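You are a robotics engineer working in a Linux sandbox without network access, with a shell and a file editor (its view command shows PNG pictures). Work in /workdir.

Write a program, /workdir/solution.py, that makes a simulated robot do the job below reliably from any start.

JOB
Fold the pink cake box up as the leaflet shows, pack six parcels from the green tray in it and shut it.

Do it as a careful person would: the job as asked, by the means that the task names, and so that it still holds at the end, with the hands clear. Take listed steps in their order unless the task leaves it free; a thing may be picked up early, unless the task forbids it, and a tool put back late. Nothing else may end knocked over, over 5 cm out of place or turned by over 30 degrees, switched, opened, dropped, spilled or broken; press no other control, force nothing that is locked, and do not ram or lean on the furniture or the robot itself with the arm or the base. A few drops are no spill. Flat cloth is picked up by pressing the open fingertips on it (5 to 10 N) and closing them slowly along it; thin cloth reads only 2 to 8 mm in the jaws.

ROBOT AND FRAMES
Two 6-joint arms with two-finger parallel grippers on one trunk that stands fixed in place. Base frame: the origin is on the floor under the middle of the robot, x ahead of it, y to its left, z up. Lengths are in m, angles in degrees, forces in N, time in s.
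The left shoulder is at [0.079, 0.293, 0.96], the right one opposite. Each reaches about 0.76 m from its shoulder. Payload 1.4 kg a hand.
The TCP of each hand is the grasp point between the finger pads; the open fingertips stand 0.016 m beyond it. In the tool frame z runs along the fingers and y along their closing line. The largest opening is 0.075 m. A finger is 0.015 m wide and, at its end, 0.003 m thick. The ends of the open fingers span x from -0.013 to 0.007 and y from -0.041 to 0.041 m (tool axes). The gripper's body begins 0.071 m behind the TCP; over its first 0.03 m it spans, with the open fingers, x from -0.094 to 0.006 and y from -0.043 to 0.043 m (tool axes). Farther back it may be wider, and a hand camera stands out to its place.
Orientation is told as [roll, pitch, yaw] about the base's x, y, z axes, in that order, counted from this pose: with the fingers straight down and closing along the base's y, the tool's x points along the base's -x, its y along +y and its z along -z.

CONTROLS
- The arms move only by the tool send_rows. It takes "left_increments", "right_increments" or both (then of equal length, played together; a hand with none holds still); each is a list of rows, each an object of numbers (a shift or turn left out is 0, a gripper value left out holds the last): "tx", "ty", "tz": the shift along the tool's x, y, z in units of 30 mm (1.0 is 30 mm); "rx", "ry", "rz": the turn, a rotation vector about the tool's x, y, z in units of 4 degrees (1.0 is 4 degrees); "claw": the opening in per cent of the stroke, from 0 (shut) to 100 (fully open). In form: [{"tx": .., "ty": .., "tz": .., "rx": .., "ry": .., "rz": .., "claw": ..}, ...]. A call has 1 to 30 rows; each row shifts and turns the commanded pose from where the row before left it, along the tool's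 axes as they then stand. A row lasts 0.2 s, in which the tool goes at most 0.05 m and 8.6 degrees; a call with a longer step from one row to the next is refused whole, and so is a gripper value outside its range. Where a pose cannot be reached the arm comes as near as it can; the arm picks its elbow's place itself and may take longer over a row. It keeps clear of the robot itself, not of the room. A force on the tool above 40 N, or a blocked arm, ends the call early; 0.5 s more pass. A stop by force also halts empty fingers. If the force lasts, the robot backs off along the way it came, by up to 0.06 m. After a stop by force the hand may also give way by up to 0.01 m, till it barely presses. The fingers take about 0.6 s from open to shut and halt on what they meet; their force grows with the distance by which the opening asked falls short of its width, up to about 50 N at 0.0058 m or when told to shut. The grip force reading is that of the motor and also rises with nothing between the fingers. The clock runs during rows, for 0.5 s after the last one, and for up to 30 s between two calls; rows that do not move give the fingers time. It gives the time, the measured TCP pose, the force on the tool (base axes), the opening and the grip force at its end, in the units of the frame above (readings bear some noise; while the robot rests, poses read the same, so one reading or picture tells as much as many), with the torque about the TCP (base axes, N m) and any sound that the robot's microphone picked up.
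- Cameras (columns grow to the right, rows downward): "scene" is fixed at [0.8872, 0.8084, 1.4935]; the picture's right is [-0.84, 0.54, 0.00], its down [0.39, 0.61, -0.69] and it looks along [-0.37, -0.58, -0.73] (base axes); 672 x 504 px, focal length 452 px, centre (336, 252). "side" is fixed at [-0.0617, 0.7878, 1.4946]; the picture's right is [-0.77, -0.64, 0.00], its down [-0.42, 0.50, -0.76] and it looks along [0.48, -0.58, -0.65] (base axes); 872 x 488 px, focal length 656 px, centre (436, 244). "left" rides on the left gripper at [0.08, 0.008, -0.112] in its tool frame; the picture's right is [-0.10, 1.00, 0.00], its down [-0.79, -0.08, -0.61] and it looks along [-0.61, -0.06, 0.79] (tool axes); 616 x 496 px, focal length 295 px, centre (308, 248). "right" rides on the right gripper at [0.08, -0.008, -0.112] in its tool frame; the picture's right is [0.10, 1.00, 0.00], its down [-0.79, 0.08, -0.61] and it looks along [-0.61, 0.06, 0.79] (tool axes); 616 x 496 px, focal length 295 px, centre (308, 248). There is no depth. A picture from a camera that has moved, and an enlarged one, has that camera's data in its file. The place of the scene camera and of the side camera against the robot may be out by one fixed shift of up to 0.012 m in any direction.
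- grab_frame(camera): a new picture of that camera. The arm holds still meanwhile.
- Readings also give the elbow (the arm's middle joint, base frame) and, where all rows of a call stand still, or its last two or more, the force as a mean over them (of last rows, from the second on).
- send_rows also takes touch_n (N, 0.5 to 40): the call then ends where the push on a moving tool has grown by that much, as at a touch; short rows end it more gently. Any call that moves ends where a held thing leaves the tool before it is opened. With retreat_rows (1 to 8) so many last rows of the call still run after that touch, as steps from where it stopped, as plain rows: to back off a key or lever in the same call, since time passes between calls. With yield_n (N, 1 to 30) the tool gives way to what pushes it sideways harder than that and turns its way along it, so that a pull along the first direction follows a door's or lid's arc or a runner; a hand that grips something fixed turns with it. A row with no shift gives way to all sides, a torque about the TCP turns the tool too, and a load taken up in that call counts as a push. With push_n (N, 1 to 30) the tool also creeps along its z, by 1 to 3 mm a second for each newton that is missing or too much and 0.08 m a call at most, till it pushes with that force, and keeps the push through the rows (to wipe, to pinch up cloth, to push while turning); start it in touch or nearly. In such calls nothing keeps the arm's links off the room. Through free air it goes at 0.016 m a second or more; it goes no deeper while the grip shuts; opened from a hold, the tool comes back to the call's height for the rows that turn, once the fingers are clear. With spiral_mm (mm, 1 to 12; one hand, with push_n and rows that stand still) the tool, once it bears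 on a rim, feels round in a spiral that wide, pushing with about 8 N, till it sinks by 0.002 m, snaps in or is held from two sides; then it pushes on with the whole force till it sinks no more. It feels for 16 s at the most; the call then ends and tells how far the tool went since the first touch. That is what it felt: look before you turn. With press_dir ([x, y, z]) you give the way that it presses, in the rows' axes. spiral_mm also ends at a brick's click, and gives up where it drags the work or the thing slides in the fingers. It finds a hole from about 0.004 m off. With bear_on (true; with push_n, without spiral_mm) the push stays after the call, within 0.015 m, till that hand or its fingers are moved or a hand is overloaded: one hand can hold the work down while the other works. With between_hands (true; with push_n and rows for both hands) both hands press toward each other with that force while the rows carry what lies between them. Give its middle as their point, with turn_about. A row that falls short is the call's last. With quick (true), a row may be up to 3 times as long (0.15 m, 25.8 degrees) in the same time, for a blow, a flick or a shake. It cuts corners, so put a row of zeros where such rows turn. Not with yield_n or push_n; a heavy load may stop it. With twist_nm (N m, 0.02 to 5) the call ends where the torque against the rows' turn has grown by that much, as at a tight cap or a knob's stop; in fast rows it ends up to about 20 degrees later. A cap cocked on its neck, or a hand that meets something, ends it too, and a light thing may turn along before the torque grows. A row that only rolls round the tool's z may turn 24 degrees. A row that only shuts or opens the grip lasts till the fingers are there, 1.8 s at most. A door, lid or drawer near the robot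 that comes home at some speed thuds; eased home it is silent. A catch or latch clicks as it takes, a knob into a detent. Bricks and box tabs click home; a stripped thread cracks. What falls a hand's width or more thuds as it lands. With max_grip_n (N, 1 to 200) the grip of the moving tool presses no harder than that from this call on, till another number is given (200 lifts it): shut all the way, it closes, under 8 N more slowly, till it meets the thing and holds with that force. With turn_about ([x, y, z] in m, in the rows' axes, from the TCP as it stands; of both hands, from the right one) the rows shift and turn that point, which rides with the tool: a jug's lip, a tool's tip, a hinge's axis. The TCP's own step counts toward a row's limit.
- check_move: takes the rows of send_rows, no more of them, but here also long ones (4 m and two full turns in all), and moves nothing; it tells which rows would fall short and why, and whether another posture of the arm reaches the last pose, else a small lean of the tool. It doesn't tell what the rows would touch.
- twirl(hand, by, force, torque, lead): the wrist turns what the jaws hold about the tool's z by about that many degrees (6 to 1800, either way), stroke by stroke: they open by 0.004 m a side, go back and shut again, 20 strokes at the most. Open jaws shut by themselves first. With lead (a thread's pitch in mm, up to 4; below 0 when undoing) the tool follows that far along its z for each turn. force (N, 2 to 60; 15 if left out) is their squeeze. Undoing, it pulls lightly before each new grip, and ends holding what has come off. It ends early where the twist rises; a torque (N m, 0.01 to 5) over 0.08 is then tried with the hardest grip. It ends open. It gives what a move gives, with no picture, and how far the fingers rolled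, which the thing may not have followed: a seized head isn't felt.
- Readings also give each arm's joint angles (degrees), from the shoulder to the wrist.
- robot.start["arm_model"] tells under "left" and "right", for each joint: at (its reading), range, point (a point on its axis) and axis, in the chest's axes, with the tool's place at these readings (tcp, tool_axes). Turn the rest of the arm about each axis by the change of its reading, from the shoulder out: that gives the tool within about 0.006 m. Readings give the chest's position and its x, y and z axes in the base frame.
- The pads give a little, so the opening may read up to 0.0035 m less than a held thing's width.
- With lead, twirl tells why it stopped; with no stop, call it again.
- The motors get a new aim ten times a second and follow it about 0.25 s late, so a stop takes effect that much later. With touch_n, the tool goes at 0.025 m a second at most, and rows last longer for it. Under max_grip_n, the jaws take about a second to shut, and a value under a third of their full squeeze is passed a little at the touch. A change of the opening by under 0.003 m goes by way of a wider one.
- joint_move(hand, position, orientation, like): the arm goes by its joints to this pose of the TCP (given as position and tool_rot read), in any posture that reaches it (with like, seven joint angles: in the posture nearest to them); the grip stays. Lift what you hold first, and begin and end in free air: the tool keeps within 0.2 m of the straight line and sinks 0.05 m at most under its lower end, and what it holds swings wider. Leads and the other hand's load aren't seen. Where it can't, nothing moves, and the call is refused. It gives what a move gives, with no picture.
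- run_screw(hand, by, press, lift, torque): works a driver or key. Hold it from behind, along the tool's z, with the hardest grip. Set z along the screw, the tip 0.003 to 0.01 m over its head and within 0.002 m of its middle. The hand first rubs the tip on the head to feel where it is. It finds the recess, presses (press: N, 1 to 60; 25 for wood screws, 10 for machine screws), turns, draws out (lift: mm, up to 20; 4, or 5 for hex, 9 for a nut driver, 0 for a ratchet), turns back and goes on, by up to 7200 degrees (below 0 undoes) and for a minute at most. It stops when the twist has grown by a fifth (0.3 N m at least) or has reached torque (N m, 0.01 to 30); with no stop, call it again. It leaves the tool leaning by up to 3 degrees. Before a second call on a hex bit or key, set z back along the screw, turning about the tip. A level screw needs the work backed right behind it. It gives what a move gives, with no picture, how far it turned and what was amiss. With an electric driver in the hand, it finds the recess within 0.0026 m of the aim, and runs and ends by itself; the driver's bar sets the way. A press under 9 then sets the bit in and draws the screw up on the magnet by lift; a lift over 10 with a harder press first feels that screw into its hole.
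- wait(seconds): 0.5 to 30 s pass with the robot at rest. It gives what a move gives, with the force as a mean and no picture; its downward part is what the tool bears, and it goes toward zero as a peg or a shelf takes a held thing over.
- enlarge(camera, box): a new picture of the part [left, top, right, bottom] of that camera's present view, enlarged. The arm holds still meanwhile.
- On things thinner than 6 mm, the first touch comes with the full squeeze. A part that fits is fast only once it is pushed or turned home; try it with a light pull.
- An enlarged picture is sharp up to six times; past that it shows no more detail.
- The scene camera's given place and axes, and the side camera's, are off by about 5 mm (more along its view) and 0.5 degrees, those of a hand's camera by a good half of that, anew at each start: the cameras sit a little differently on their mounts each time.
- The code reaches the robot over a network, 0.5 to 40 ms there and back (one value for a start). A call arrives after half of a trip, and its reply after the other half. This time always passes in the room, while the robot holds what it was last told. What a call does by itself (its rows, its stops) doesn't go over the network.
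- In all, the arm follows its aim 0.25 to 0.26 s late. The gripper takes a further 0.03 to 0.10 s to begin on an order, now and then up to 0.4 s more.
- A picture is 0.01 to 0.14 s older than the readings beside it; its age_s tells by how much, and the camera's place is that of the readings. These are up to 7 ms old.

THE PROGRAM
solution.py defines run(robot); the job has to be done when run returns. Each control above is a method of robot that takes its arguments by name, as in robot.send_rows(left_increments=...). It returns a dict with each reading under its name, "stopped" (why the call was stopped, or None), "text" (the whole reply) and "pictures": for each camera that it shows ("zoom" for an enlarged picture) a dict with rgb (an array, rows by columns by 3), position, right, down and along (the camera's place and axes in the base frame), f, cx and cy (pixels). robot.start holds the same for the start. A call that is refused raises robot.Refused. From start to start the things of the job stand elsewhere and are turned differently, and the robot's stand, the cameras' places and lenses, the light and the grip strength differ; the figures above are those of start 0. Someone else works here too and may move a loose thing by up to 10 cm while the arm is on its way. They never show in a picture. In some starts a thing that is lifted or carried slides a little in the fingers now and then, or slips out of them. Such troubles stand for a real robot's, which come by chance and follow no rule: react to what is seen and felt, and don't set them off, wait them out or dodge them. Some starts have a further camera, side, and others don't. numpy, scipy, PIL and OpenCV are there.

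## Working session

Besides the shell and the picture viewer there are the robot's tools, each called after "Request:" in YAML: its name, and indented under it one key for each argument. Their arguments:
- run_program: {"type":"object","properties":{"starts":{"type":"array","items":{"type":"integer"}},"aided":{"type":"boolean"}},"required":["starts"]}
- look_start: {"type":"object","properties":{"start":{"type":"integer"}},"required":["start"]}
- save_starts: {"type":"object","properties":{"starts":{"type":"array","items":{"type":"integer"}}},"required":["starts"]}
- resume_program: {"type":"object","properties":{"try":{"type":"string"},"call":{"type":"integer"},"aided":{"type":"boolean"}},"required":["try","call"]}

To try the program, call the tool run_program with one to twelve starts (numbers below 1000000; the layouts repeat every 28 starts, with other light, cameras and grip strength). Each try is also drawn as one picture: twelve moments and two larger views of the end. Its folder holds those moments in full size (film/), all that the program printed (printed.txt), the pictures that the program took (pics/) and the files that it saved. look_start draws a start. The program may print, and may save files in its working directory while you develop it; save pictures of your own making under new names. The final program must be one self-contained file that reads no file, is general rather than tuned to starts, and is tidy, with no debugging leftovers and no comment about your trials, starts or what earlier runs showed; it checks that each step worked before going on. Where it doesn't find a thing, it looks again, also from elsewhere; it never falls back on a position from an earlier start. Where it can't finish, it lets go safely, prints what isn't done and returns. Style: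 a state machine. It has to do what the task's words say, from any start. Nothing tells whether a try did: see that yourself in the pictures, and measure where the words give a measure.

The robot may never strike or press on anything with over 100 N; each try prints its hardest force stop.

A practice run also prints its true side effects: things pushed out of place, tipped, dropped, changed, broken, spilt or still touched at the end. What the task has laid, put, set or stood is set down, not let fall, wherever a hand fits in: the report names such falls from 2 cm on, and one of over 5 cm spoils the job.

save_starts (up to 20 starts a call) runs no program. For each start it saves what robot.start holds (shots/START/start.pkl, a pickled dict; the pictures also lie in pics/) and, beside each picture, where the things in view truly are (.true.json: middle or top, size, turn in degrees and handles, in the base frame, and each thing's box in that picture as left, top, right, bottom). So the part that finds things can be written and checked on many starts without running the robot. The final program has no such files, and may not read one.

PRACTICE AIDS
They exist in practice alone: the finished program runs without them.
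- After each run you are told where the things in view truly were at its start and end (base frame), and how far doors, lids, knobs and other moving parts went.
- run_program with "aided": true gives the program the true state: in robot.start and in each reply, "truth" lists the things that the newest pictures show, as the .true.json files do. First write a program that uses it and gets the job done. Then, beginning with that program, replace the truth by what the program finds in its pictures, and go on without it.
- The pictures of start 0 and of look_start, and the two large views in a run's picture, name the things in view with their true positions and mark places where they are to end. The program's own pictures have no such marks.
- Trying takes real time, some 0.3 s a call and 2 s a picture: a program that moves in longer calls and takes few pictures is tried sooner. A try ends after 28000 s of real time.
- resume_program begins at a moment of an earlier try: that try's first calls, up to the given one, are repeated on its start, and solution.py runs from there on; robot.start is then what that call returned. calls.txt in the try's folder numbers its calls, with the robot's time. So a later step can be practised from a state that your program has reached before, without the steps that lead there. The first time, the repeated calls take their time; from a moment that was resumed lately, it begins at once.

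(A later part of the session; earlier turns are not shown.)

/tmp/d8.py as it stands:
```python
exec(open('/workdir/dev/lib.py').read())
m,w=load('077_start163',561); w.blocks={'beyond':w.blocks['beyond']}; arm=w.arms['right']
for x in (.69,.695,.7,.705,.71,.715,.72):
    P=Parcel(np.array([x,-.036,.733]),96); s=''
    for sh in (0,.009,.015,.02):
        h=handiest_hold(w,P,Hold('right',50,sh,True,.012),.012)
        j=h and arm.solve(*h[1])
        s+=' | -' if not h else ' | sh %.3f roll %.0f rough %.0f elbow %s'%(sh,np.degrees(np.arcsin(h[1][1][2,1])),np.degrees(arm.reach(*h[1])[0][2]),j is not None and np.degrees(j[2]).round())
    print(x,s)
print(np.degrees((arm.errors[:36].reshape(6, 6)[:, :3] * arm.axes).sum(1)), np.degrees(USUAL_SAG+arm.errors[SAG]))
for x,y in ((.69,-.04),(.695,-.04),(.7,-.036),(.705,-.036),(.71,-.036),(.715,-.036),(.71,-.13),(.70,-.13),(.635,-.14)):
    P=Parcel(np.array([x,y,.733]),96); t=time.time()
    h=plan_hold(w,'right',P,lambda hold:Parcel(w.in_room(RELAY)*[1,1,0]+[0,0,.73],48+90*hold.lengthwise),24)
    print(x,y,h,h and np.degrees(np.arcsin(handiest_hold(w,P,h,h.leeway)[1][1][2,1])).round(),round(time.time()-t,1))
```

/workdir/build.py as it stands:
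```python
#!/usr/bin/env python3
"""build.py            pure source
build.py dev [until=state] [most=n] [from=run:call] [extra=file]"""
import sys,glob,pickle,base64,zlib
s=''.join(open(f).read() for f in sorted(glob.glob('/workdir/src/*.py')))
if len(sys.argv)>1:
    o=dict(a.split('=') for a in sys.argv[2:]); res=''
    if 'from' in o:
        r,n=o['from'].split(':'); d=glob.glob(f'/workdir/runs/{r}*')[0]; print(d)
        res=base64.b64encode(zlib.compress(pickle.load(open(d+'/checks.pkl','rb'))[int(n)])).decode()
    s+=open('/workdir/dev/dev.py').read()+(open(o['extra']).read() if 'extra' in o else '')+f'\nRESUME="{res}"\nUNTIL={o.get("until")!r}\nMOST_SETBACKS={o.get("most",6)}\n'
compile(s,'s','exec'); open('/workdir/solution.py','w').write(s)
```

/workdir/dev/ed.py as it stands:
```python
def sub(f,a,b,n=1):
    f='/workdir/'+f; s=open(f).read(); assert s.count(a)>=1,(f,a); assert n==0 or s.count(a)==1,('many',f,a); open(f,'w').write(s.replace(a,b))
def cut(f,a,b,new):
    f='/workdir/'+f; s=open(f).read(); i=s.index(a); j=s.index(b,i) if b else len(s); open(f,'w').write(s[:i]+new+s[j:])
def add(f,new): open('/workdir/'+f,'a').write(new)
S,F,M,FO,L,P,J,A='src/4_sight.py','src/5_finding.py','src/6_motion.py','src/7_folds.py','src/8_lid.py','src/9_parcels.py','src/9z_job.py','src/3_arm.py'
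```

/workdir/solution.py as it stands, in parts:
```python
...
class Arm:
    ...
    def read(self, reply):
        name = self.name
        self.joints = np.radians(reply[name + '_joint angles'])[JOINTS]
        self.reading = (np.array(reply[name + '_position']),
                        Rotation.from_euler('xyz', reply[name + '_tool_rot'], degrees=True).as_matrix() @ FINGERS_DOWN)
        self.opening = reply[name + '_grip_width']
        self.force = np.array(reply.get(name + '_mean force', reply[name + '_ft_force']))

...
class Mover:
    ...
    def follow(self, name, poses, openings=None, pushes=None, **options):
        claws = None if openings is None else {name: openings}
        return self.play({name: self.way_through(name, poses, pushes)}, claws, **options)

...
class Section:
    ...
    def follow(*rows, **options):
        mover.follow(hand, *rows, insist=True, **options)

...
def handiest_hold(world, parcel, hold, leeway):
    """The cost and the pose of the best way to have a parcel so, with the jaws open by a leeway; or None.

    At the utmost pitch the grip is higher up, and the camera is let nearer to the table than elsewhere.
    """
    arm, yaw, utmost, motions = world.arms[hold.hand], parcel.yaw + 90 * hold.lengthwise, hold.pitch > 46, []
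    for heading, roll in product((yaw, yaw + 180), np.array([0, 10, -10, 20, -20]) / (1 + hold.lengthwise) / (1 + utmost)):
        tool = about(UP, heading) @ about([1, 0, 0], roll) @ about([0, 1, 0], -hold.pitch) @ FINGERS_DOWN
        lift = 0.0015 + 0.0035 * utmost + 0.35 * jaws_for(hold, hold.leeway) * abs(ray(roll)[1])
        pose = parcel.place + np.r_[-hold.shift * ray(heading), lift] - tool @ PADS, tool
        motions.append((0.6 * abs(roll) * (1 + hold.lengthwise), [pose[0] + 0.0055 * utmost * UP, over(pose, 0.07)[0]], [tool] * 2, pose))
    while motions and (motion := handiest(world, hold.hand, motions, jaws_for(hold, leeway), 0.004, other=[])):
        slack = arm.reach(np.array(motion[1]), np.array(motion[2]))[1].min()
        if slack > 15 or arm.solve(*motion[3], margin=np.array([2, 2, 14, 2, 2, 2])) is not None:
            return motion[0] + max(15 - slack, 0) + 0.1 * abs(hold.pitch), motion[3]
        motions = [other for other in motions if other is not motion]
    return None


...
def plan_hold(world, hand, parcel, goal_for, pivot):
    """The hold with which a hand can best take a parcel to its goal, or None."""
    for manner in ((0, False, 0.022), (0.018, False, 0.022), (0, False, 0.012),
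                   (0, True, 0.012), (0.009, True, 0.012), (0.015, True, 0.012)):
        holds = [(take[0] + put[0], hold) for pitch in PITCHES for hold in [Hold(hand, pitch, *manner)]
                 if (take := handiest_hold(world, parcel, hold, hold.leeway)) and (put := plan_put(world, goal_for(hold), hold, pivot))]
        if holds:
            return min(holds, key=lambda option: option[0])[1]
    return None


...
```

```bash
cd /workdir; python3 - <<'E'
exec(open('/workdir/dev/ed.py').read())
sub(P,"margin=np.array([2, 2, 14, 2, 2, 2])","margin=np.array([2, 2, 30, 2, 2, 2])")
sub(P,"""    At the utmost pitch the grip is higher up, and the camera is let nearer to the table than elsewhere.
""","""    The elbow has to stay bent, for a nearly straight arm does not follow. So far parcels need the utmost pitch,
    at which the grip is higher up, and the camera is let nearer to the table than elsewhere.
""")
sub(P,"(0, True, 0.012), (0.009, True, 0.012), (0.015, True, 0.012)):","*((shift, True, 0.012) for shift in (0, 0.009, 0.015, 0.02))):")
E
timeout 100 python3 /tmp/d8.py | tail -9; (timeout 200 python3 dev/dry.py 23 13 > /tmp/o1.txt 2>&1 & timeout 200 python3 dev/dry.py 8 5 > /tmp/o2.txt 2>&1; wait); tail -n 6 /tmp/o1.txt /tmp/o2.txt | cut -c1-250; ./build.py; cp -r src bak/src_079; cp solution.py bak/solution_079.py; awk 'length>140' solution.py | wc -l
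```

```text
0.69 -0.04 Hold(hand='right', pitch=50, shift=0, lengthwise=True, leeway=0.012) 2.0 0.1
0.695 -0.04 Hold(hand='right', pitch=50, shift=0.009, lengthwise=True, leeway=0.012) 0.0 0.2
0.7 -0.036 Hold(hand='right', pitch=50, shift=0.009, lengthwise=True, leeway=0.012) 5.0 0.1
0.705 -0.036 Hold(hand='right', pitch=50, shift=0.015, lengthwise=True, leeway=0.012) 2.0 0.1
0.71 -0.036 Hold(hand='right', pitch=50, shift=0.02, lengthwise=True, leeway=0.012) 2.0 0.1
0.715 -0.036 None None 0.1
0.71 -0.13 Hold(hand='right', pitch=50, shift=0, lengthwise=True, leeway=0.012) 0.0 0.1
0.7 -0.13 Hold(hand='right', pitch=46, shift=0, lengthwise=True, leeway=0.012) 0.0 0.1
0.635 -0.14 Hold(hand='right', pitch=24, shift=0, lengthwise=False, leeway=0.022) -20.0 0.1
==> /tmp/o1.txt <==
23: [550 255  36] [440 256  36] [453 251 -15] r24 l0 r24 l0 r50L l0 r24 l0 r24 l0 r46L l0 | done t=1024 calls 535 pics 117 cpu 44
13: [500 185  33] [390 202  33] [403 221  -8] r12 l0 r24 l0 r12 l0 r24 l0 r12 l0 r24 l0 | done t=1015 calls 534 pics 117 cpu 46

==> /tmp/o2.txt <==
8: [510 150   9] [448 206   9] [458 243 -15] r24 l0 r24 l0 r24 l0 r24 l0 r24 l0 r24 l0 | done t=1022 calls 533 pics 117 cpu 43
5: [510 235  15] [387 236  15] [400 265 -12] r12 l0 r24 l0 r12 l0 r24 l0 r12 l0 r12 l0 | done t=1026 calls 541 pics 119 cpu 48
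0
```

Request:
run_program:
  starts: [168,170,172,173,175,176,178,181,186,191,193,194]
  aided: false

```text
start 168: the program ran to its end; ended at 1428 s after 844 calls; force stops 0; side effects: none; picture: runs/079_start168/film.png
truly, at the start (base frame, m): pink cake box middle [0.498, 0.286, 0.721], turned -14.0 degrees; parcel middle [0.421, -0.111, 0.733], turned -44.0 degrees; pink cake box inside top [0.498, 0.288, 0.723], turned -14.0 degrees; parcel middle [0.491, -0.174, 0.733], turned -37.0 degrees; parcel middle [0.44, -0.232, 0.733], turned -46.0 degrees; parcel middle [0.543, -0.115, 0.733], turned -45.0 degrees; parcel middle [0.473, -0.053, 0.733], turned -40.0 degrees; parcel middle [0.369, -0.17, 0.733], turned -39.0 degrees; pink cake box left front ear middle [0.355, 0.205, 0.721], turned to -0.0 degrees (shut 90.0, open 0.0); pink cake box inner wall middle [0.458, 0.124, 0.721], turned to -0.0 degrees (shut 90.0, open 0.0); pink cake box wall top middle [0.464, 0.151, 0.721], turned to -0.0 degrees (shut 90.0, open 0.0); pink cake box front wall middle [0.471, 0.178, 0.721], turned to -0.0 degrees (shut 90.0, open 0.0); pink cake box left side middle [0.382, 0.315, 0.721], turned to 0.0 degrees (shut 90.0, open 0.0); pink cake box right front ear middle [0.586, 0.148, 0.721], turned to -0.0 degrees (shut 90.0, open 0.0); green tray middle [0.456, -0.143, 0.726], turned -42.0 degrees; pink cake box left back ear middle [0.409, 0.422, 0.721], turned to 0.0 degrees (shut 90.0, open 0.0)
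truly, at the end (base frame, m): pink cake box middle [0.412, 0.22, 0.721], turned -8.0 degrees; pink cake box inside top [0.412, 0.222, 0.723], turned -8.0 degrees; parcel middle [0.365, 0.268, 0.732], turned 82.0 degrees; parcel middle [0.459, 0.185, 0.732], turned -98.0 degrees; parcel middle [0.359, 0.199, 0.732], turned -97.0 degrees; parcel middle [0.406, 0.192, 0.732], turned -98.0 degrees; pink cake box left back ear middle [0.357, 0.313, 0.746], turned to 89.4 degrees (shut 90.0, open 0.0); pink cake box back wall middle [0.424, 0.307, 0.746], turned to 87.6 degrees (shut 90.0, open 0.0); pink cake box left lid wing middle [0.325, 0.237, 0.749], turned to 94.9 degrees (shut 90.0, open 0.0); pink cake box left side middle [0.318, 0.234, 0.746], turned to 89.8 degrees (shut 90.0, open 0.0); pink cake box lid middle [0.413, 0.227, 0.768], turned to 94.4 degrees (shut 90.0, open 0.0); pink cake box right back ear middle [0.49, 0.294, 0.746], turned to 89.6 degrees (shut 90.0, open 0.0); pink cake box left front ear middle [0.335, 0.147, 0.746], turned to 89.6 degrees (shut 90.0, open 0.0); pink cake box wall top middle [0.4, 0.138, 0.771], turned to 87.1 degrees (shut 90.0, open 0.0); pink cake box right lid wing middle [0.501, 0.212, 0.748], turned to 91.2 degrees (shut 90.0, open 0.0); pink cake box lid flap middle [0.401, 0.146, 0.745], turned to 85.3 degrees (shut 90.0, open 0.0)
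truly, parts that move: pink cake box left front ear turns from 90 (shut) to 0 (open) degrees: -0 at the start, -27.1 to 156.2 on the way, 89.6 at the end; pink cake box inner wall turns from 90 (shut) to 0 (open) degrees: -0 at the start, -0.9 to 108.1 on the way, 92.1 at the end; pink cake box wall top turns from 90 (shut) to 0 (open) degrees: -0 at the start, -0.3 to 98.6 on the way, 87.1 at the end; pink cake box front wall turns from 90 (shut) to 0 (open) degrees: -0 at the start, -1.6 to 90.7 on the way, 89.4 at the end; pink cake box left side turns from 90 (shut) to 0 (open) degrees: 0 at the start, 0 to 147.7 on the way, 89.8 at the end; pink cake box right front ear turns from 90 (shut) to 0 (open) degrees: -0 at the start, -27.8 to 155.8 on the way, 89.6 at the end; pink cake box left back ear turns from 90 (shut) to 0 (open) degrees: 0 at the start, -27.5 to 155.1 on the way, 89.4 at the end; pink cake box back wall turns from 90 (shut) to 0 (open) degrees: -0 at the start, -0.5 to 90.5 on the way, 87.6 at the end
Trying to fold the lid's flaps: the box has moved

start 170: the program ran to its end; ended at 1400 s after 831 calls; force stops 1, the hardest at 40 N; side effects: none; picture: runs/079_start170/film.png
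truly, at the start (base frame, m): pink cake box middle [0.454, 0.184, 0.721], turned -11.0 degrees; parcel middle [0.332, -0.168, 0.733], turned -112.0 degrees; pink cake box inside top [0.454, 0.185, 0.723], turned -11.0 degrees; parcel middle [0.435, -0.103, 0.733], turned -110.0 degrees; parcel middle [0.406, -0.193, 0.733], turned -103.0 degrees; parcel middle [0.479, -0.217, 0.733], turned -111.0 degrees; parcel middle [0.509, -0.128, 0.733], turned -106.0 degrees; parcel middle [0.361, -0.079, 0.733], turned -105.0 degrees; green tray middle [0.42, -0.148, 0.726], turned -108.0 degrees; pink cake box left front ear middle [0.315, 0.096, 0.721], turned to -0.0 degrees (shut 90.0, open 0.0); pink cake box left side middle [0.337, 0.207, 0.721], turned to 0.0 degrees (shut 90.0, open 0.0); pink cake box front wall middle [0.432, 0.074, 0.721], turned to -0.0 degrees (shut 90.0, open 0.0); pink cake box wall top middle [0.427, 0.047, 0.721], turned to -0.0 degrees (shut 90.0, open 0.0); pink cake box inner wall middle [0.422, 0.02, 0.721], turned to -0.0 degrees (shut 90.0, open 0.0); pink cake box left back ear middle [0.358, 0.315, 0.721], turned to 0.0 degrees (shut 90.0, open 0.0); pink cake box right front ear middle [0.549, 0.05, 0.721], turned to -0.0 degrees (shut 90.0, open 0.0)
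truly, at the end (base frame, m): pink cake box middle [0.417, 0.216, 0.721], turned -10.0 degrees; parcel middle [0.478, 0.246, 0.732], turned -100.0 degrees; pink cake box inside top [0.417, 0.217, 0.723], turned -10.0 degrees; parcel middle [0.374, 0.264, 0.732], turned -101.0 degrees; parcel middle [0.425, 0.254, 0.732], turned -101.0 degrees; parcel middle [0.461, 0.179, 0.732], turned 81.0 degrees; parcel middle [0.361, 0.198, 0.732], turned 80.0 degrees; parcel middle [0.411, 0.187, 0.732], turned 79.0 degrees; pink cake box left back ear middle [0.366, 0.31, 0.746], turned to 89.4 degrees (shut 90.0, open 0.0); pink cake box left lid wing middle [0.331, 0.236, 0.749], turned to 95.4 degrees (shut 90.0, open 0.0); pink cake box left side middle [0.324, 0.233, 0.746], turned to 89.6 degrees (shut 90.0, open 0.0); pink cake box back wall middle [0.433, 0.302, 0.746], turned to 87.6 degrees (shut 90.0, open 0.0); pink cake box lid middle [0.418, 0.222, 0.768], turned to 94.2 degrees (shut 90.0, open 0.0); pink cake box right back ear middle [0.498, 0.285, 0.746], turned to 89.5 degrees (shut 90.0, open 0.0); pink cake box left front ear middle [0.338, 0.145, 0.746], turned to 89.6 degrees (shut 90.0, open 0.0); pink cake box wall top middle [0.402, 0.133, 0.771], turned to 86.6 degrees (shut 90.0, open 0.0)
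truly, parts that move: pink cake box left front ear turns from 90 (shut) to 0 (open) degrees: -0 at the start, -24.3 to 156.3 on the way, 89.6 at the end; pink cake box left side turns from 90 (shut) to 0 (open) degrees: 0 at the start, 0 to 146.7 on the way, 89.6 at the end; pink cake box front wall turns from 90 (shut) to 0 (open) degrees: -0 at the start, -2.2 to 90.6 on the way, 89.4 at the end; pink cake box wall top turns from 90 (shut) to 0 (open) degrees: -0 at the start, -0.3 to 98.6 on the way, 86.6 at the end; pink cake box inner wall turns from 90 (shut) to 0 (open) degrees: -0 at the start, -0.5 to 109 on the way, 92.5 at the end; pink cake box left back ear turns from 90 (shut) to 0 (open) degrees: 0 at the start, -24.7 to 155.5 on the way, 89.4 at the end; pink cake box right front ear turns from 90 (shut) to 0 (open) degrees: -0 at the start, -27.8 to 155.6 on the way, 89.6 at the end; pink cake box back wall turns from 90 (shut) to 0 (open) degrees: -0 at the start, -0.3 to 90.5 on the way, 87.6 at the end

start 172: the program ran to its end; ended at 1567 s after 915 calls; force stops 0; side effects: none; picture: runs/079_start172/film.png
truly, at the start (base frame, m): pink cake box middle [0.453, 0.014, 0.721], turned -5.0 degrees; parcel middle [0.469, -0.346, 0.733], turned 95.0 degrees; pink cake box inside top [0.453, 0.016, 0.723], turned -5.0 degrees; parcel middle [0.38, -0.262, 0.733], turned 94.0 degrees; parcel middle [0.534, -0.243, 0.733], turned 93.0 degrees; parcel middle [0.546, -0.336, 0.733], turned 100.0 degrees; parcel middle [0.457, -0.252, 0.733], turned 102.0 degrees; parcel middle [0.392, -0.355, 0.733], turned 99.0 degrees; pink cake box left front ear middle [0.324, -0.087, 0.721], turned to -0.0 degrees (shut 90.0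, open 0.0); pink cake box left side middle [0.334, 0.025, 0.721], turned to 0.0 degrees (shut 90.0, open 0.0); pink cake box front wall middle [0.443, -0.096, 0.721], turned to -0.0 degrees (shut 90.0, open 0.0); pink cake box left back ear middle [0.344, 0.135, 0.721], turned to 0.0 degrees (shut 90.0, open 0.0); pink cake box wall top middle [0.44, -0.124, 0.721], turned to -0.0 degrees (shut 90.0, open 0.0); pink cake box inner wall middle [0.438, -0.152, 0.721], turned to -0.0 degrees (shut 90.0, open 0.0); pink cake box back wall middle [0.462, 0.125, 0.721], turned to -0.0 degrees (shut 90.0, open 0.0); pink cake box left lid wing middle [0.363, 0.244, 0.721], turned to 0.0 degrees (shut 90.0, open 0.0)
truly, at the end (base frame, m): pink cake box middle [0.402, 0.219, 0.721], turned -10.0 degrees; parcel middle [0.461, 0.252, 0.732], turned 80.0 degrees; pink cake box inside top [0.403, 0.221, 0.723], turned -10.0 degrees; parcel middle [0.36, 0.268, 0.732], turned 79.0 degrees; parcel middle [0.408, 0.261, 0.732], turned 80.0 degrees; parcel middle [0.448, 0.182, 0.732], turned 80.0 degrees; parcel middle [0.397, 0.192, 0.732], turned -100.0 degrees; parcel middle [0.346, 0.2, 0.732], turned 80.0 degrees; pink cake box left back ear middle [0.35, 0.313, 0.746], turned to 89.4 degrees (shut 90.0, open 0.0); pink cake box back wall middle [0.417, 0.305, 0.746], turned to 87.6 degrees (shut 90.0, open 0.0); pink cake box left lid wing middle [0.315, 0.238, 0.749], turned to 92.0 degrees (shut 90.0, open 0.0); pink cake box left side middle [0.309, 0.235, 0.746], turned to 89.8 degrees (shut 90.0, open 0.0); pink cake box lid middle [0.404, 0.226, 0.768], turned to 94.1 degrees (shut 90.0, open 0.0); green tray middle [0.463, -0.299, 0.726], turned 97.0 degrees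; pink cake box right back ear middle [0.483, 0.29, 0.746], turned to 89.8 degrees (shut 90.0, open 0.0); pink cake box left front ear middle [0.324, 0.148, 0.746], turned to 89.6 degrees (shut 90.0, open 0.0)
truly, parts that move: pink cake box left front ear turns from 90 (shut) to 0 (open) degrees: -0 at the start, -19.8 to 156.5 on the way, 89.6 at the end; pink cake box left side turns from 90 (shut) to 0 (open) degrees: 0 at the start, 0 to 145 on the way, 89.8 at the end; pink cake box front wall turns from 90 (shut) to 0 (open) degrees: -0 at the start, -2.2 to 90.6 on the way, 89.5 at the end; pink cake box left back ear turns from 90 (shut) to 0 (open) degrees: 0 at the start, -20.1 to 154.9 on the way, 89.4 at the end; pink cake box wall top turns from 90 (shut) to 0 (open) degrees: -0 at the start, -0.3 to 98.6 on the way, 79.9 at the end; pink cake box inner wall turns from 90 (shut) to 0 (open) degrees: -0 at the start, -0 to 110.8 on the way, 99.2 at the end; pink cake box back wall turns from 90 (shut) to 0 (open) degrees: -0 at the start, -0.3 to 90.5 on the way, 87.6 at the end; pink cake box left lid wing turns from 90 (shut) to 0 (open) degrees: 0 at the start, 0 to 155.3 on the way, 92 at the end
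Trying to fold the side walls: the near wall is lower than it seemed
Trying to pack the parcels: a parcel was missed or slipped
Trying to pack the parcels: the right hand was stopped on its way (stopped in row 3 (right hand): the held thing left the tool; the commanded pose is now the measured one)

start 173: the program ran to its end; ended at 1379 s after 814 calls; force stops 0; side effects: none; picture: runs/079_start173/film.png
truly, at the start (base frame, m): pink cake box middle [0.504, 0.245, 0.721], turned 14.0 degrees; parcel middle [0.542, -0.203, 0.733], turned -20.0 degrees; pink cake box inside top [0.503, 0.246, 0.723], turned 14.0 degrees; parcel middle [0.564, -0.128, 0.733], turned -11.0 degrees; parcel middle [0.474, -0.102, 0.733], turned -18.0 degrees; parcel middle [0.452, -0.176, 0.733], turned -13.0 degrees; parcel middle [0.495, -0.027, 0.733], turned -14.0 degrees; parcel middle [0.586, -0.053, 0.733], turned -19.0 degrees; pink cake box left front ear middle [0.416, 0.107, 0.721], turned to -0.0 degrees (shut 90.0, open 0.0); pink cake box left side middle [0.388, 0.216, 0.721], turned to 0.0 degrees (shut 90.0, open 0.0); pink cake box front wall middle [0.531, 0.137, 0.721], turned to -0.0 degrees (shut 90.0, open 0.0); pink cake box wall top middle [0.538, 0.11, 0.721], turned to -0.0 degrees (shut 90.0, open 0.0); pink cake box left back ear middle [0.361, 0.323, 0.721], turned to 0.0 degrees (shut 90.0, open 0.0); pink cake box inner wall middle [0.544, 0.083, 0.721], turned to -0.0 degrees (shut 90.0, open 0.0); pink cake box back wall middle [0.477, 0.353, 0.721], turned to -0.0 degrees (shut 90.0, open 0.0); green tray middle [0.519, -0.115, 0.726], turned -16.0 degrees
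truly, at the end (base frame, m): pink cake box middle [0.413, 0.229, 0.721], turned -10.0 degrees; parcel middle [0.471, 0.261, 0.732], turned 81.0 degrees; pink cake box inside top [0.414, 0.23, 0.723], turned -10.0 degrees; parcel middle [0.368, 0.28, 0.732], turned 80.0 degrees; parcel middle [0.422, 0.269, 0.732], turned 80.0 degrees; parcel middle [0.458, 0.191, 0.732], turned -100.0 degrees; parcel middle [0.357, 0.21, 0.732], turned -100.0 degrees; parcel middle [0.41, 0.2, 0.732], turned -100.0 degrees; pink cake box left back ear middle [0.361, 0.322, 0.746], turned to 89.8 degrees (shut 90.0, open 0.0); pink cake box left lid wing middle [0.327, 0.248, 0.748], turned to 95.1 degrees (shut 90.0, open 0.0); pink cake box back wall middle [0.428, 0.315, 0.746], turned to 87.6 degrees (shut 90.0, open 0.0); pink cake box left side middle [0.32, 0.245, 0.746], turned to 89.7 degrees (shut 90.0, open 0.0); pink cake box lid middle [0.415, 0.236, 0.767], turned to 94.7 degrees (shut 90.0, open 0.0); pink cake box right back ear middle [0.494, 0.299, 0.746], turned to 89.8 degrees (shut 90.0, open 0.0); pink cake box left front ear middle [0.335, 0.158, 0.746], turned to 89.6 degrees (shut 90.0, open 0.0); pink cake box wall top middle [0.399, 0.146, 0.771], turned to 80.2 degrees (shut 90.0, open 0.0)
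truly, parts that move: pink cake box left front ear turns from 90 (shut) to 0 (open) degrees: -0 at the start, -27 to 155.9 on the way, 89.6 at the end; pink cake box left side turns from 90 (shut) to 0 (open) degrees: 0 at the start, 0 to 147.6 on the way, 89.7 at the end; pink cake box front wall turns from 90 (shut) to 0 (open) degrees: -0 at the start, -1 to 90.8 on the way, 89.5 at the end; pink cake box wall top turns from 90 (shut) to 0 (open) degrees: -0 at the start, -0.3 to 97.9 on the way, 80.2 at the end; pink cake box left back ear turns from 90 (shut) to 0 (open) degrees: 0 at the start, -27.3 to 156.2 on the way, 89.8 at the end; pink cake box inner wall turns from 90 (shut) to 0 (open) degrees: -0 at the start, -0.1 to 109.7 on the way, 98.8 at the end; pink cake box back wall turns from 90 (shut) to 0 (open) degrees: -0 at the start, -0.9 to 90.5 on the way, 87.6 at the end; pink cake box left lid wing turns from 90 (shut) to 0 (open) degrees: 0 at the start, 0 to 160.7 on the way, 95.1 at the end
Trying to lock the inner wall: the box has moved

start 175: the program ran to its end; ended at 1381 s after 764 calls; force stops 1, the hardest at 40 N; side effects: none; picture: runs/079_start175/film.png
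truly, at the start (base frame, m): pink cake box middle [0.383, 0.287, 0.721], turned 20.0 degrees; parcel middle [0.362, -0.089, 0.733], turned 84.0 degrees; pink cake box inside top [0.382, 0.288, 0.723], turned 20.0 degrees; parcel middle [0.517, -0.112, 0.733], turned 85.0 degrees; parcel middle [0.453, -0.007, 0.733], turned 87.0 degrees; parcel middle [0.376, 0.004, 0.733], turned 79.0 degrees; parcel middle [0.53, -0.019, 0.733], turned 78.0 degrees; parcel middle [0.439, -0.1, 0.733], turned 80.0 degrees; green tray middle [0.446, -0.054, 0.726], turned 82.0 degrees; pink cake box left side middle [0.271, 0.246, 0.721], turned to 0.0 degrees (shut 90.0, open 0.0); pink cake box left front ear middle [0.309, 0.14, 0.721], turned to -0.0 degrees (shut 90.0, open 0.0); pink cake box front wall middle [0.421, 0.182, 0.721], turned to -0.0 degrees (shut 90.0, open 0.0); pink cake box wall top middle [0.43, 0.156, 0.721], turned to -0.0 degrees (shut 90.0, open 0.0); pink cake box left back ear middle [0.233, 0.35, 0.721], turned to 0.0 degrees (shut 90.0, open 0.0); pink cake box back wall middle [0.345, 0.391, 0.721], turned to -0.0 degrees (shut 90.0, open 0.0); pink cake box inner wall middle [0.44, 0.13, 0.721], turned to -0.0 degrees (shut 90.0, open 0.0)
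truly, at the end (base frame, m): pink cake box middle [0.405, 0.232, 0.721], turned -10.0 degrees; parcel middle [0.464, 0.262, 0.732], turned 80.0 degrees; pink cake box inside top [0.406, 0.234, 0.723], turned -10.0 degrees; parcel middle [0.362, 0.282, 0.732], turned 80.0 degrees; parcel middle [0.416, 0.274, 0.732], turned 80.0 degrees; parcel middle [0.451, 0.194, 0.732], turned -101.0 degrees; parcel middle [0.35, 0.211, 0.732], turned -101.0 degrees; parcel middle [0.401, 0.2, 0.732], turned -101.0 degrees; pink cake box left back ear middle [0.354, 0.326, 0.746], turned to 89.4 degrees (shut 90.0, open 0.0); pink cake box left lid wing middle [0.318, 0.252, 0.749], turned to 92.0 degrees (shut 90.0, open 0.0); pink cake box back wall middle [0.421, 0.318, 0.746], turned to 87.6 degrees (shut 90.0, open 0.0); pink cake box left side middle [0.312, 0.248, 0.746], turned to 89.6 degrees (shut 90.0, open 0.0); pink cake box lid middle [0.407, 0.239, 0.768], turned to 94.3 degrees (shut 90.0, open 0.0); pink cake box right back ear middle [0.486, 0.303, 0.746], turned to 89.7 degrees (shut 90.0, open 0.0); pink cake box left front ear middle [0.327, 0.161, 0.746], turned to 89.6 degrees (shut 90.0, open 0.0); pink cake box wall top middle [0.391, 0.15, 0.771], turned to 85.4 degrees (shut 90.0, open 0.0)
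truly, parts that move: pink cake box left side turns from 90 (shut) to 0 (open) degrees: 0 at the start, 0 to 146.7 on the way, 89.6 at the end; pink cake box left front ear turns from 90 (shut) to 0 (open) degrees: -0 at the start, -24.3 to 156 on the way, 89.6 at the end; pink cake box front wall turns from 90 (shut) to 0 (open) degrees: -0 at the start, -0.9 to 90.6 on the way, 89.4 at the end; pink cake box wall top turns from 90 (shut) to 0 (open) degrees: -0 at the start, -0.3 to 98.2 on the way, 85.4 at the end; pink cake box left back ear turns from 90 (shut) to 0 (open) degrees: 0 at the start, -24.7 to 155 on the way, 89.4 at the end; pink cake box back wall turns from 90 (shut) to 0 (open) degrees: -0 at the start, -0.7 to 90.5 on the way, 87.6 at the end; pink cake box inner wall turns from 90 (shut) to 0 (open) degrees: -0 at the start, -0.1 to 109.4 on the way, 93.8 at the end; pink cake box right side turns from 90 (shut) to 0 (open) degrees: 0 at the start, 0 to 148.5 on the way, 89.6 at the end
Trying to pack the parcels: a parcel was missed or slipped
Trying to pack the parcels: a parcel was missed or slipped

start 176: the program ran to its end; ended at 1330 s after 780 calls; force stops 1, the hardest at 40 N; side effects: none; picture: runs/079_start176/film.png
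truly, at the start (base frame, m): pink cake box middle [0.491, 0.158, 0.721], turned 8.0 degrees; parcel middle [0.644, -0.219, 0.733], turned 70.0 degrees; pink cake box inside top [0.491, 0.16, 0.723], turned 8.0 degrees; parcel middle [0.494, -0.176, 0.733], turned 71.0 degrees; parcel middle [0.569, -0.198, 0.733], turned 79.0 degrees; parcel middle [0.543, -0.288, 0.733], turned 72.0 degrees; parcel middle [0.468, -0.267, 0.733], turned 76.0 degrees; parcel middle [0.618, -0.309, 0.733], turned 77.0 degrees; pink cake box left side middle [0.373, 0.141, 0.721], turned to 0.0 degrees (shut 90.0, open 0.0); pink cake box left front ear middle [0.389, 0.03, 0.721], turned to -0.0 degrees (shut 90.0, open 0.0); pink cake box left back ear middle [0.358, 0.251, 0.721], turned to 0.0 degrees (shut 90.0, open 0.0); pink cake box front wall middle [0.507, 0.048, 0.721], turned to -0.0 degrees (shut 90.0, open 0.0); pink cake box wall top middle [0.511, 0.02, 0.721], turned to -0.0 degrees (shut 90.0, open 0.0); pink cake box inner wall middle [0.514, -0.007, 0.721], turned to -0.0 degrees (shut 90.0, open 0.0); pink cake box back wall middle [0.476, 0.268, 0.721], turned to -0.0 degrees (shut 90.0, open 0.0); pink cake box left lid wing middle [0.353, 0.361, 0.721], turned to 0.0 degrees (shut 90.0, open 0.0)
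truly, at the end (base frame, m): pink cake box middle [0.433, 0.239, 0.721], turned -11.0 degrees; parcel middle [0.49, 0.269, 0.732], turned 78.0 degrees; pink cake box inside top [0.433, 0.241, 0.723], turned -11.0 degrees; parcel middle [0.388, 0.29, 0.732], turned 79.0 degrees; parcel middle [0.442, 0.278, 0.732], turned 78.0 degrees; parcel middle [0.477, 0.202, 0.732], turned -102.0 degrees; parcel middle [0.377, 0.224, 0.732], turned -102.0 degrees; parcel middle [0.428, 0.216, 0.732], turned -102.0 degrees; pink cake box left back ear middle [0.383, 0.334, 0.746], turned to 89.8 degrees (shut 90.0, open 0.0); pink cake box left lid wing middle [0.347, 0.261, 0.748], turned to 93.1 degrees (shut 90.0, open 0.0); pink cake box left side middle [0.34, 0.258, 0.746], turned to 89.6 degrees (shut 90.0, open 0.0); pink cake box back wall middle [0.45, 0.325, 0.746], turned to 87.7 degrees (shut 90.0, open 0.0); pink cake box lid middle [0.434, 0.246, 0.767], turned to 94.5 degrees (shut 90.0, open 0.0); pink cake box left front ear middle [0.352, 0.17, 0.746], turned to 89.6 degrees (shut 90.0, open 0.0); pink cake box right back ear middle [0.515, 0.308, 0.746], turned to 89.8 degrees (shut 90.0, open 0.0); pink cake box wall top middle [0.417, 0.157, 0.771], turned to 84.7 degrees (shut 90.0, open 0.0)
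truly, parts that move: pink cake box left side turns from 90 (shut) to 0 (open) degrees: 0 at the start, 0 to 143.6 on the way, 89.6 at the end; pink cake box left front ear turns from 90 (shut) to 0 (open) degrees: -0 at the start, -16.3 to 155.8 on the way, 89.6 at the end; pink cake box left back ear turns from 90 (shut) to 0 (open) degrees: 0 at the start, -16.6 to 155.1 on the way, 89.8 at the end; pink cake box front wall turns from 90 (shut) to 0 (open) degrees: -0 at the start, -1.5 to 90.7 on the way, 89.4 at the end; pink cake box wall top turns from 90 (shut) to 0 (open) degrees: -0 at the start, -0.3 to 98.3 on the way, 84.7 at the end; pink cake box inner wall turns from 90 (shut) to 0 (open) degrees: -0 at the start, -0.1 to 110.7 on the way, 94.5 at the end; pink cake box back wall turns from 90 (shut) to 0 (open) degrees: -0 at the start, -0.4 to 90.5 on the way, 87.7 at the end; pink cake box left lid wing turns from 90 (shut) to 0 (open) degrees: 0 at the start, 0 to 157.2 on the way, 93.1 at the end
Trying to find the box: the left hand does not see the blank well

start 178: the program ran to its end; ended at 1717 s after 1002 calls; force stops 0; side effects: none; picture: runs/079_start178/film.png
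truly, at the start (base frame, m): pink cake box middle [0.439, 0.249, 0.721], turned 8.0 degrees; parcel middle [0.477, -0.081, 0.733], turned 42.0 degrees; pink cake box inside top [0.439, 0.251, 0.723], turned 8.0 degrees; parcel middle [0.41, -0.148, 0.733], turned 47.0 degrees; parcel middle [0.521, -0.258, 0.733], turned 48.0 degrees; parcel middle [0.465, -0.203, 0.733], turned 43.0 degrees; parcel middle [0.587, -0.191, 0.733], turned 41.0 degrees; parcel middle [0.532, -0.136, 0.733], turned 50.0 degrees; pink cake box left front ear middle [0.337, 0.121, 0.721], turned to -0.0 degrees (shut 90.0, open 0.0); pink cake box wall top middle [0.458, 0.111, 0.721], turned to -0.0 degrees (shut 90.0, open 0.0); pink cake box inner wall middle [0.462, 0.084, 0.721], turned to -0.0 degrees (shut 90.0, open 0.0); pink cake box left side middle [0.321, 0.232, 0.721], turned to 0.0 degrees (shut 90.0, open 0.0); pink cake box front wall middle [0.455, 0.139, 0.721], turned to -0.0 degrees (shut 90.0, open 0.0); pink cake box left back ear middle [0.306, 0.342, 0.721], turned to 0.0 degrees (shut 90.0, open 0.0); pink cake box right front ear middle [0.573, 0.154, 0.721], turned to -0.0 degrees (shut 90.0, open 0.0); pink cake box back wall middle [0.424, 0.359, 0.721], turned to -0.0 degrees (shut 90.0, open 0.0)
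truly, at the end (base frame, m): pink cake box middle [0.399, 0.233, 0.721], turned -10.0 degrees; parcel middle [0.456, 0.265, 0.732], turned 80.0 degrees; pink cake box inside top [0.399, 0.235, 0.723], turned -10.0 degrees; parcel middle [0.406, 0.272, 0.732], turned 81.0 degrees; parcel middle [0.445, 0.196, 0.732], turned -99.0 degrees; parcel middle [0.342, 0.213, 0.732], turned -100.0 degrees; parcel middle [0.393, 0.206, 0.732], turned -100.0 degrees; pink cake box left back ear middle [0.347, 0.327, 0.746], turned to 89.4 degrees (shut 90.0, open 0.0); pink cake box back wall middle [0.414, 0.32, 0.746], turned to 87.6 degrees (shut 90.0, open 0.0); pink cake box left lid wing middle [0.312, 0.253, 0.748], turned to 93.4 degrees (shut 90.0, open 0.0); pink cake box left side middle [0.306, 0.249, 0.746], turned to 89.7 degrees (shut 90.0, open 0.0); pink cake box lid middle [0.4, 0.24, 0.767], turned to 94.7 degrees (shut 90.0, open 0.0); pink cake box right back ear middle [0.479, 0.304, 0.746], turned to 89.5 degrees (shut 90.0, open 0.0); pink cake box left front ear middle [0.321, 0.162, 0.746], turned to 89.6 degrees (shut 90.0, open 0.0); pink cake box wall top middle [0.385, 0.151, 0.771], turned to 84.4 degrees (shut 90.0, open 0.0); pink cake box lid flap middle [0.387, 0.159, 0.744], turned to 85.0 degrees (shut 90.0, open 0.0)
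truly, parts that move: pink cake box left front ear turns from 90 (shut) to 0 (open) degrees: -0 at the start, -29.4 to 155.5 on the way, 89.6 at the end; pink cake box wall top turns from 90 (shut) to 0 (open) degrees: -0 at the start, -0.3 to 98.4 on the way, 84.4 at the end; pink cake box inner wall turns from 90 (shut) to 0 (open) degrees: -0 at the start, -0.3 to 109.8 on the way, 94.7 at the end; pink cake box left side turns from 90 (shut) to 0 (open) degrees: 0 at the start, 0 to 148.8 on the way, 89.7 at the end; pink cake box front wall turns from 90 (shut) to 0 (open) degrees: -0 at the start, -1.7 to 90.5 on the way, 89.4 at the end; pink cake box left back ear turns from 90 (shut) to 0 (open) degrees: 0 at the start, -29.9 to 154.8 on the way, 89.4 at the end; pink cake box right front ear turns from 90 (shut) to 0 (open) degrees: -0 at the start, -29.2 to 155.4 on the way, 89.6 at the end; pink cake box back wall turns from 90 (shut) to 0 (open) degrees: -0 at the start, -0.5 to 90.5 on the way, 87.6 at the end
Trying to fold the side walls: the box is not where it was
Trying to fold the side walls: the far wall is lower than it seemed
Trying to fold the front wall: the front does not stay up
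Trying to shut the lid: the lid does not stay down
Trying to shut the lid: the lid does not stay down
Trying to shut the lid: the lid does not stay down
Trying to shut the lid: the lid does not stay down
Trying to shut the lid: the lid does not stay down
Trying to shut the lid: the lid does not stay down
Trying to shut the lid: the lid does not stay down
Trying to shut the lid: the lid does not stay down
Trying to shut the lid: the lid does not stay down
Not done: shut the lid

start 181: the program ran to its end; ended at 1482 s after 862 calls; force stops 1, the hardest at 40 N; side effects: none; picture: runs/079_start181/film.png
truly, at the start (base frame, m): pink cake box middle [0.495, 0.188, 0.721], turned 33.0 degrees; parcel middle [0.588, -0.098, 0.733], turned 17.0 degrees; pink cake box inside top [0.494, 0.189, 0.723], turned 33.0 degrees; parcel middle [0.615, -0.171, 0.733], turned 25.0 degrees; parcel middle [0.5, -0.131, 0.733], turned 22.0 degrees; parcel middle [0.554, -0.277, 0.733], turned 23.0 degrees; parcel middle [0.527, -0.204, 0.733], turned 18.0 degrees; parcel middle [0.642, -0.245, 0.733], turned 16.0 degrees; pink cake box left side middle [0.395, 0.123, 0.721], turned to 0.0 degrees (shut 90.0, open 0.0); pink cake box left back ear middle [0.335, 0.216, 0.721], turned to 0.0 degrees (shut 90.0, open 0.0); pink cake box left front ear middle [0.456, 0.029, 0.721], turned to -0.0 degrees (shut 90.0, open 0.0); pink cake box back wall middle [0.435, 0.281, 0.721], turned to -0.0 degrees (shut 90.0, open 0.0); pink cake box left lid wing middle [0.284, 0.314, 0.721], turned to 0.0 degrees (shut 90.0, open 0.0); pink cake box front wall middle [0.555, 0.094, 0.721], turned to -0.0 degrees (shut 90.0, open 0.0); green tray middle [0.571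, -0.188, 0.726], turned 20.0 degrees; pink cake box wall top middle [0.57, 0.071, 0.721], turned to -0.0 degrees (shut 90.0, open 0.0)
truly, at the end (base frame, m): pink cake box middle [0.407, 0.218, 0.721], turned -8.0 degrees; parcel middle [0.465, 0.249, 0.732], turned 82.0 degrees; pink cake box inside top [0.407, 0.219, 0.723], turned -8.0 degrees; parcel middle [0.363, 0.262, 0.732], turned 81.0 degrees; parcel middle [0.457, 0.183, 0.732], turned -98.0 degrees; parcel middle [0.356, 0.195, 0.732], turned -98.0 degrees; parcel middle [0.406, 0.188, 0.732], turned -98.0 degrees; pink cake box left back ear middle [0.352, 0.309, 0.746], turned to 89.8 degrees (shut 90.0, open 0.0); pink cake box back wall middle [0.419, 0.304, 0.746], turned to 87.7 degrees (shut 90.0, open 0.0); pink cake box left lid wing middle [0.319, 0.234, 0.748], turned to 92.2 degrees (shut 90.0, open 0.0); pink cake box left side middle [0.313, 0.231, 0.746], turned to 89.6 degrees (shut 90.0, open 0.0); pink cake box lid middle [0.408, 0.225, 0.767], turned to 94.5 degrees (shut 90.0, open 0.0); pink cake box right back ear middle [0.485, 0.291, 0.746], turned to 89.8 degrees (shut 90.0, open 0.0); pink cake box left front ear middle [0.331, 0.144, 0.746], turned to 89.6 degrees (shut 90.0, open 0.0); pink cake box wall top middle [0.396, 0.135, 0.771], turned to 85.9 degrees (shut 90.0, open 0.0); pink cake box right lid wing middle [0.497, 0.21, 0.748], turned to 90.3 degrees (shut 90.0, open 0.0)
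truly, parts that move: pink cake box left side turns from 90 (shut) to 0 (open) degrees: 0 at the start, 0 to 148.2 on the way, 89.6 at the end; pink cake box left back ear turns from 90 (shut) to 0 (open) degrees: 0 at the start, -27.8 to 156.1 on the way, 89.8 at the end; pink cake box left front ear turns from 90 (shut) to 0 (open) degrees: -0 at the start, -27.8 to 156 on the way, 89.6 at the end; pink cake box back wall turns from 90 (shut) to 0 (open) degrees: -0 at the start, -0.2 to 90.5 on the way, 87.7 at the end; pink cake box left lid wing turns from 90 (shut) to 0 (open) degrees: 0 at the start, 0 to 156.3 on the way, 92.2 at the end; pink cake box front wall turns from 90 (shut) to 0 (open) degrees: -0 at the start, -2.5 to 90.5 on the way, 89.4 at the end; pink cake box wall top turns from 90 (shut) to 0 (open) degrees: -0 at the start, -0.3 to 98.5 on the way, 85.9 at the end; pink cake box inner wall turns from 90 (shut) to 0 (open) degrees: -0 at the start, -0 to 109.8 on the way, 93.2 at the end
Trying to fold the lid's flaps: the box has moved
Trying to pack the parcels: a parcel is not where it was
Trying to pack the parcels: a parcel is not where it was
Trying to pack the parcels: a parcel was missed or slipped

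start 186: the program ran to its end; ended at 1439 s after 853 calls; force stops 1, the hardest at 40 N; side effects: none; picture: runs/079_start186/film.png
truly, at the start (base frame, m): pink cake box middle [0.433, 0.112, 0.721], turned 5.0 degrees; parcel middle [0.474, -0.32, 0.733], turned 89.0 degrees; pink cake box inside top [0.433, 0.114, 0.723], turned 5.0 degrees; parcel middle [0.481, -0.227, 0.733], turned 82.0 degrees; parcel middle [0.396, -0.315, 0.733], turned 84.0 degrees; parcel middle [0.403, -0.221, 0.733], turned 91.0 degrees; parcel middle [0.318, -0.309, 0.733], turned 88.0 degrees; parcel middle [0.325, -0.215, 0.733], turned 83.0 degrees; pink cake box left front ear middle [0.324, -0.01, 0.721], turned to -0.0 degrees (shut 90.0, open 0.0); pink cake box left side middle [0.315, 0.102, 0.721], turned to 0.0 degrees (shut 90.0, open 0.0); pink cake box front wall middle [0.443, 0.001, 0.721], turned to -0.0 degrees (shut 90.0, open 0.0); pink cake box wall top middle [0.445, -0.026, 0.721], turned to -0.0 degrees (shut 90.0, open 0.0); green tray middle [0.399, -0.268, 0.726], turned 86.0 degrees; pink cake box inner wall middle [0.448, -0.054, 0.721], turned to -0.0 degrees (shut 90.0, open 0.0); pink cake box left back ear middle [0.305, 0.212, 0.721], turned to 0.0 degrees (shut 90.0, open 0.0); pink cake box back wall middle [0.424, 0.223, 0.721], turned to -0.0 degrees (shut 90.0, open 0.0)
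truly, at the end (base frame, m): pink cake box middle [0.418, 0.228, 0.721], turned -8.0 degrees; parcel middle [0.474, 0.261, 0.732], turned 82.0 degrees; pink cake box inside top [0.419, 0.23, 0.723], turned -8.0 degrees; parcel middle [0.372, 0.276, 0.732], turned 82.0 degrees; parcel middle [0.422, 0.269, 0.732], turned 82.0 degrees; parcel middle [0.468, 0.193, 0.732], turned -98.0 degrees; parcel middle [0.363, 0.208, 0.732], turned -98.0 degrees; parcel middle [0.415, 0.202, 0.732], turned -98.0 degrees; pink cake box left back ear middle [0.363, 0.319, 0.746], turned to 89.7 degrees (shut 90.0, open 0.0); pink cake box back wall middle [0.43, 0.315, 0.746], turned to 87.5 degrees (shut 90.0, open 0.0); pink cake box left lid wing middle [0.331, 0.244, 0.749], turned to 94.5 degrees (shut 90.0, open 0.0); pink cake box left side middle [0.324, 0.24, 0.746], turned to 89.5 degrees (shut 90.0, open 0.0); pink cake box lid middle [0.419, 0.235, 0.768], turned to 94.0 degrees (shut 90.0, open 0.0); green tray middle [0.399, -0.268, 0.726], turned 86.0 degrees; pink cake box right back ear middle [0.496, 0.302, 0.746], turned to 89.7 degrees (shut 90.0, open 0.0); pink cake box left front ear middle [0.342, 0.154, 0.746], turned to 89.6 degrees (shut 90.0, open 0.0)
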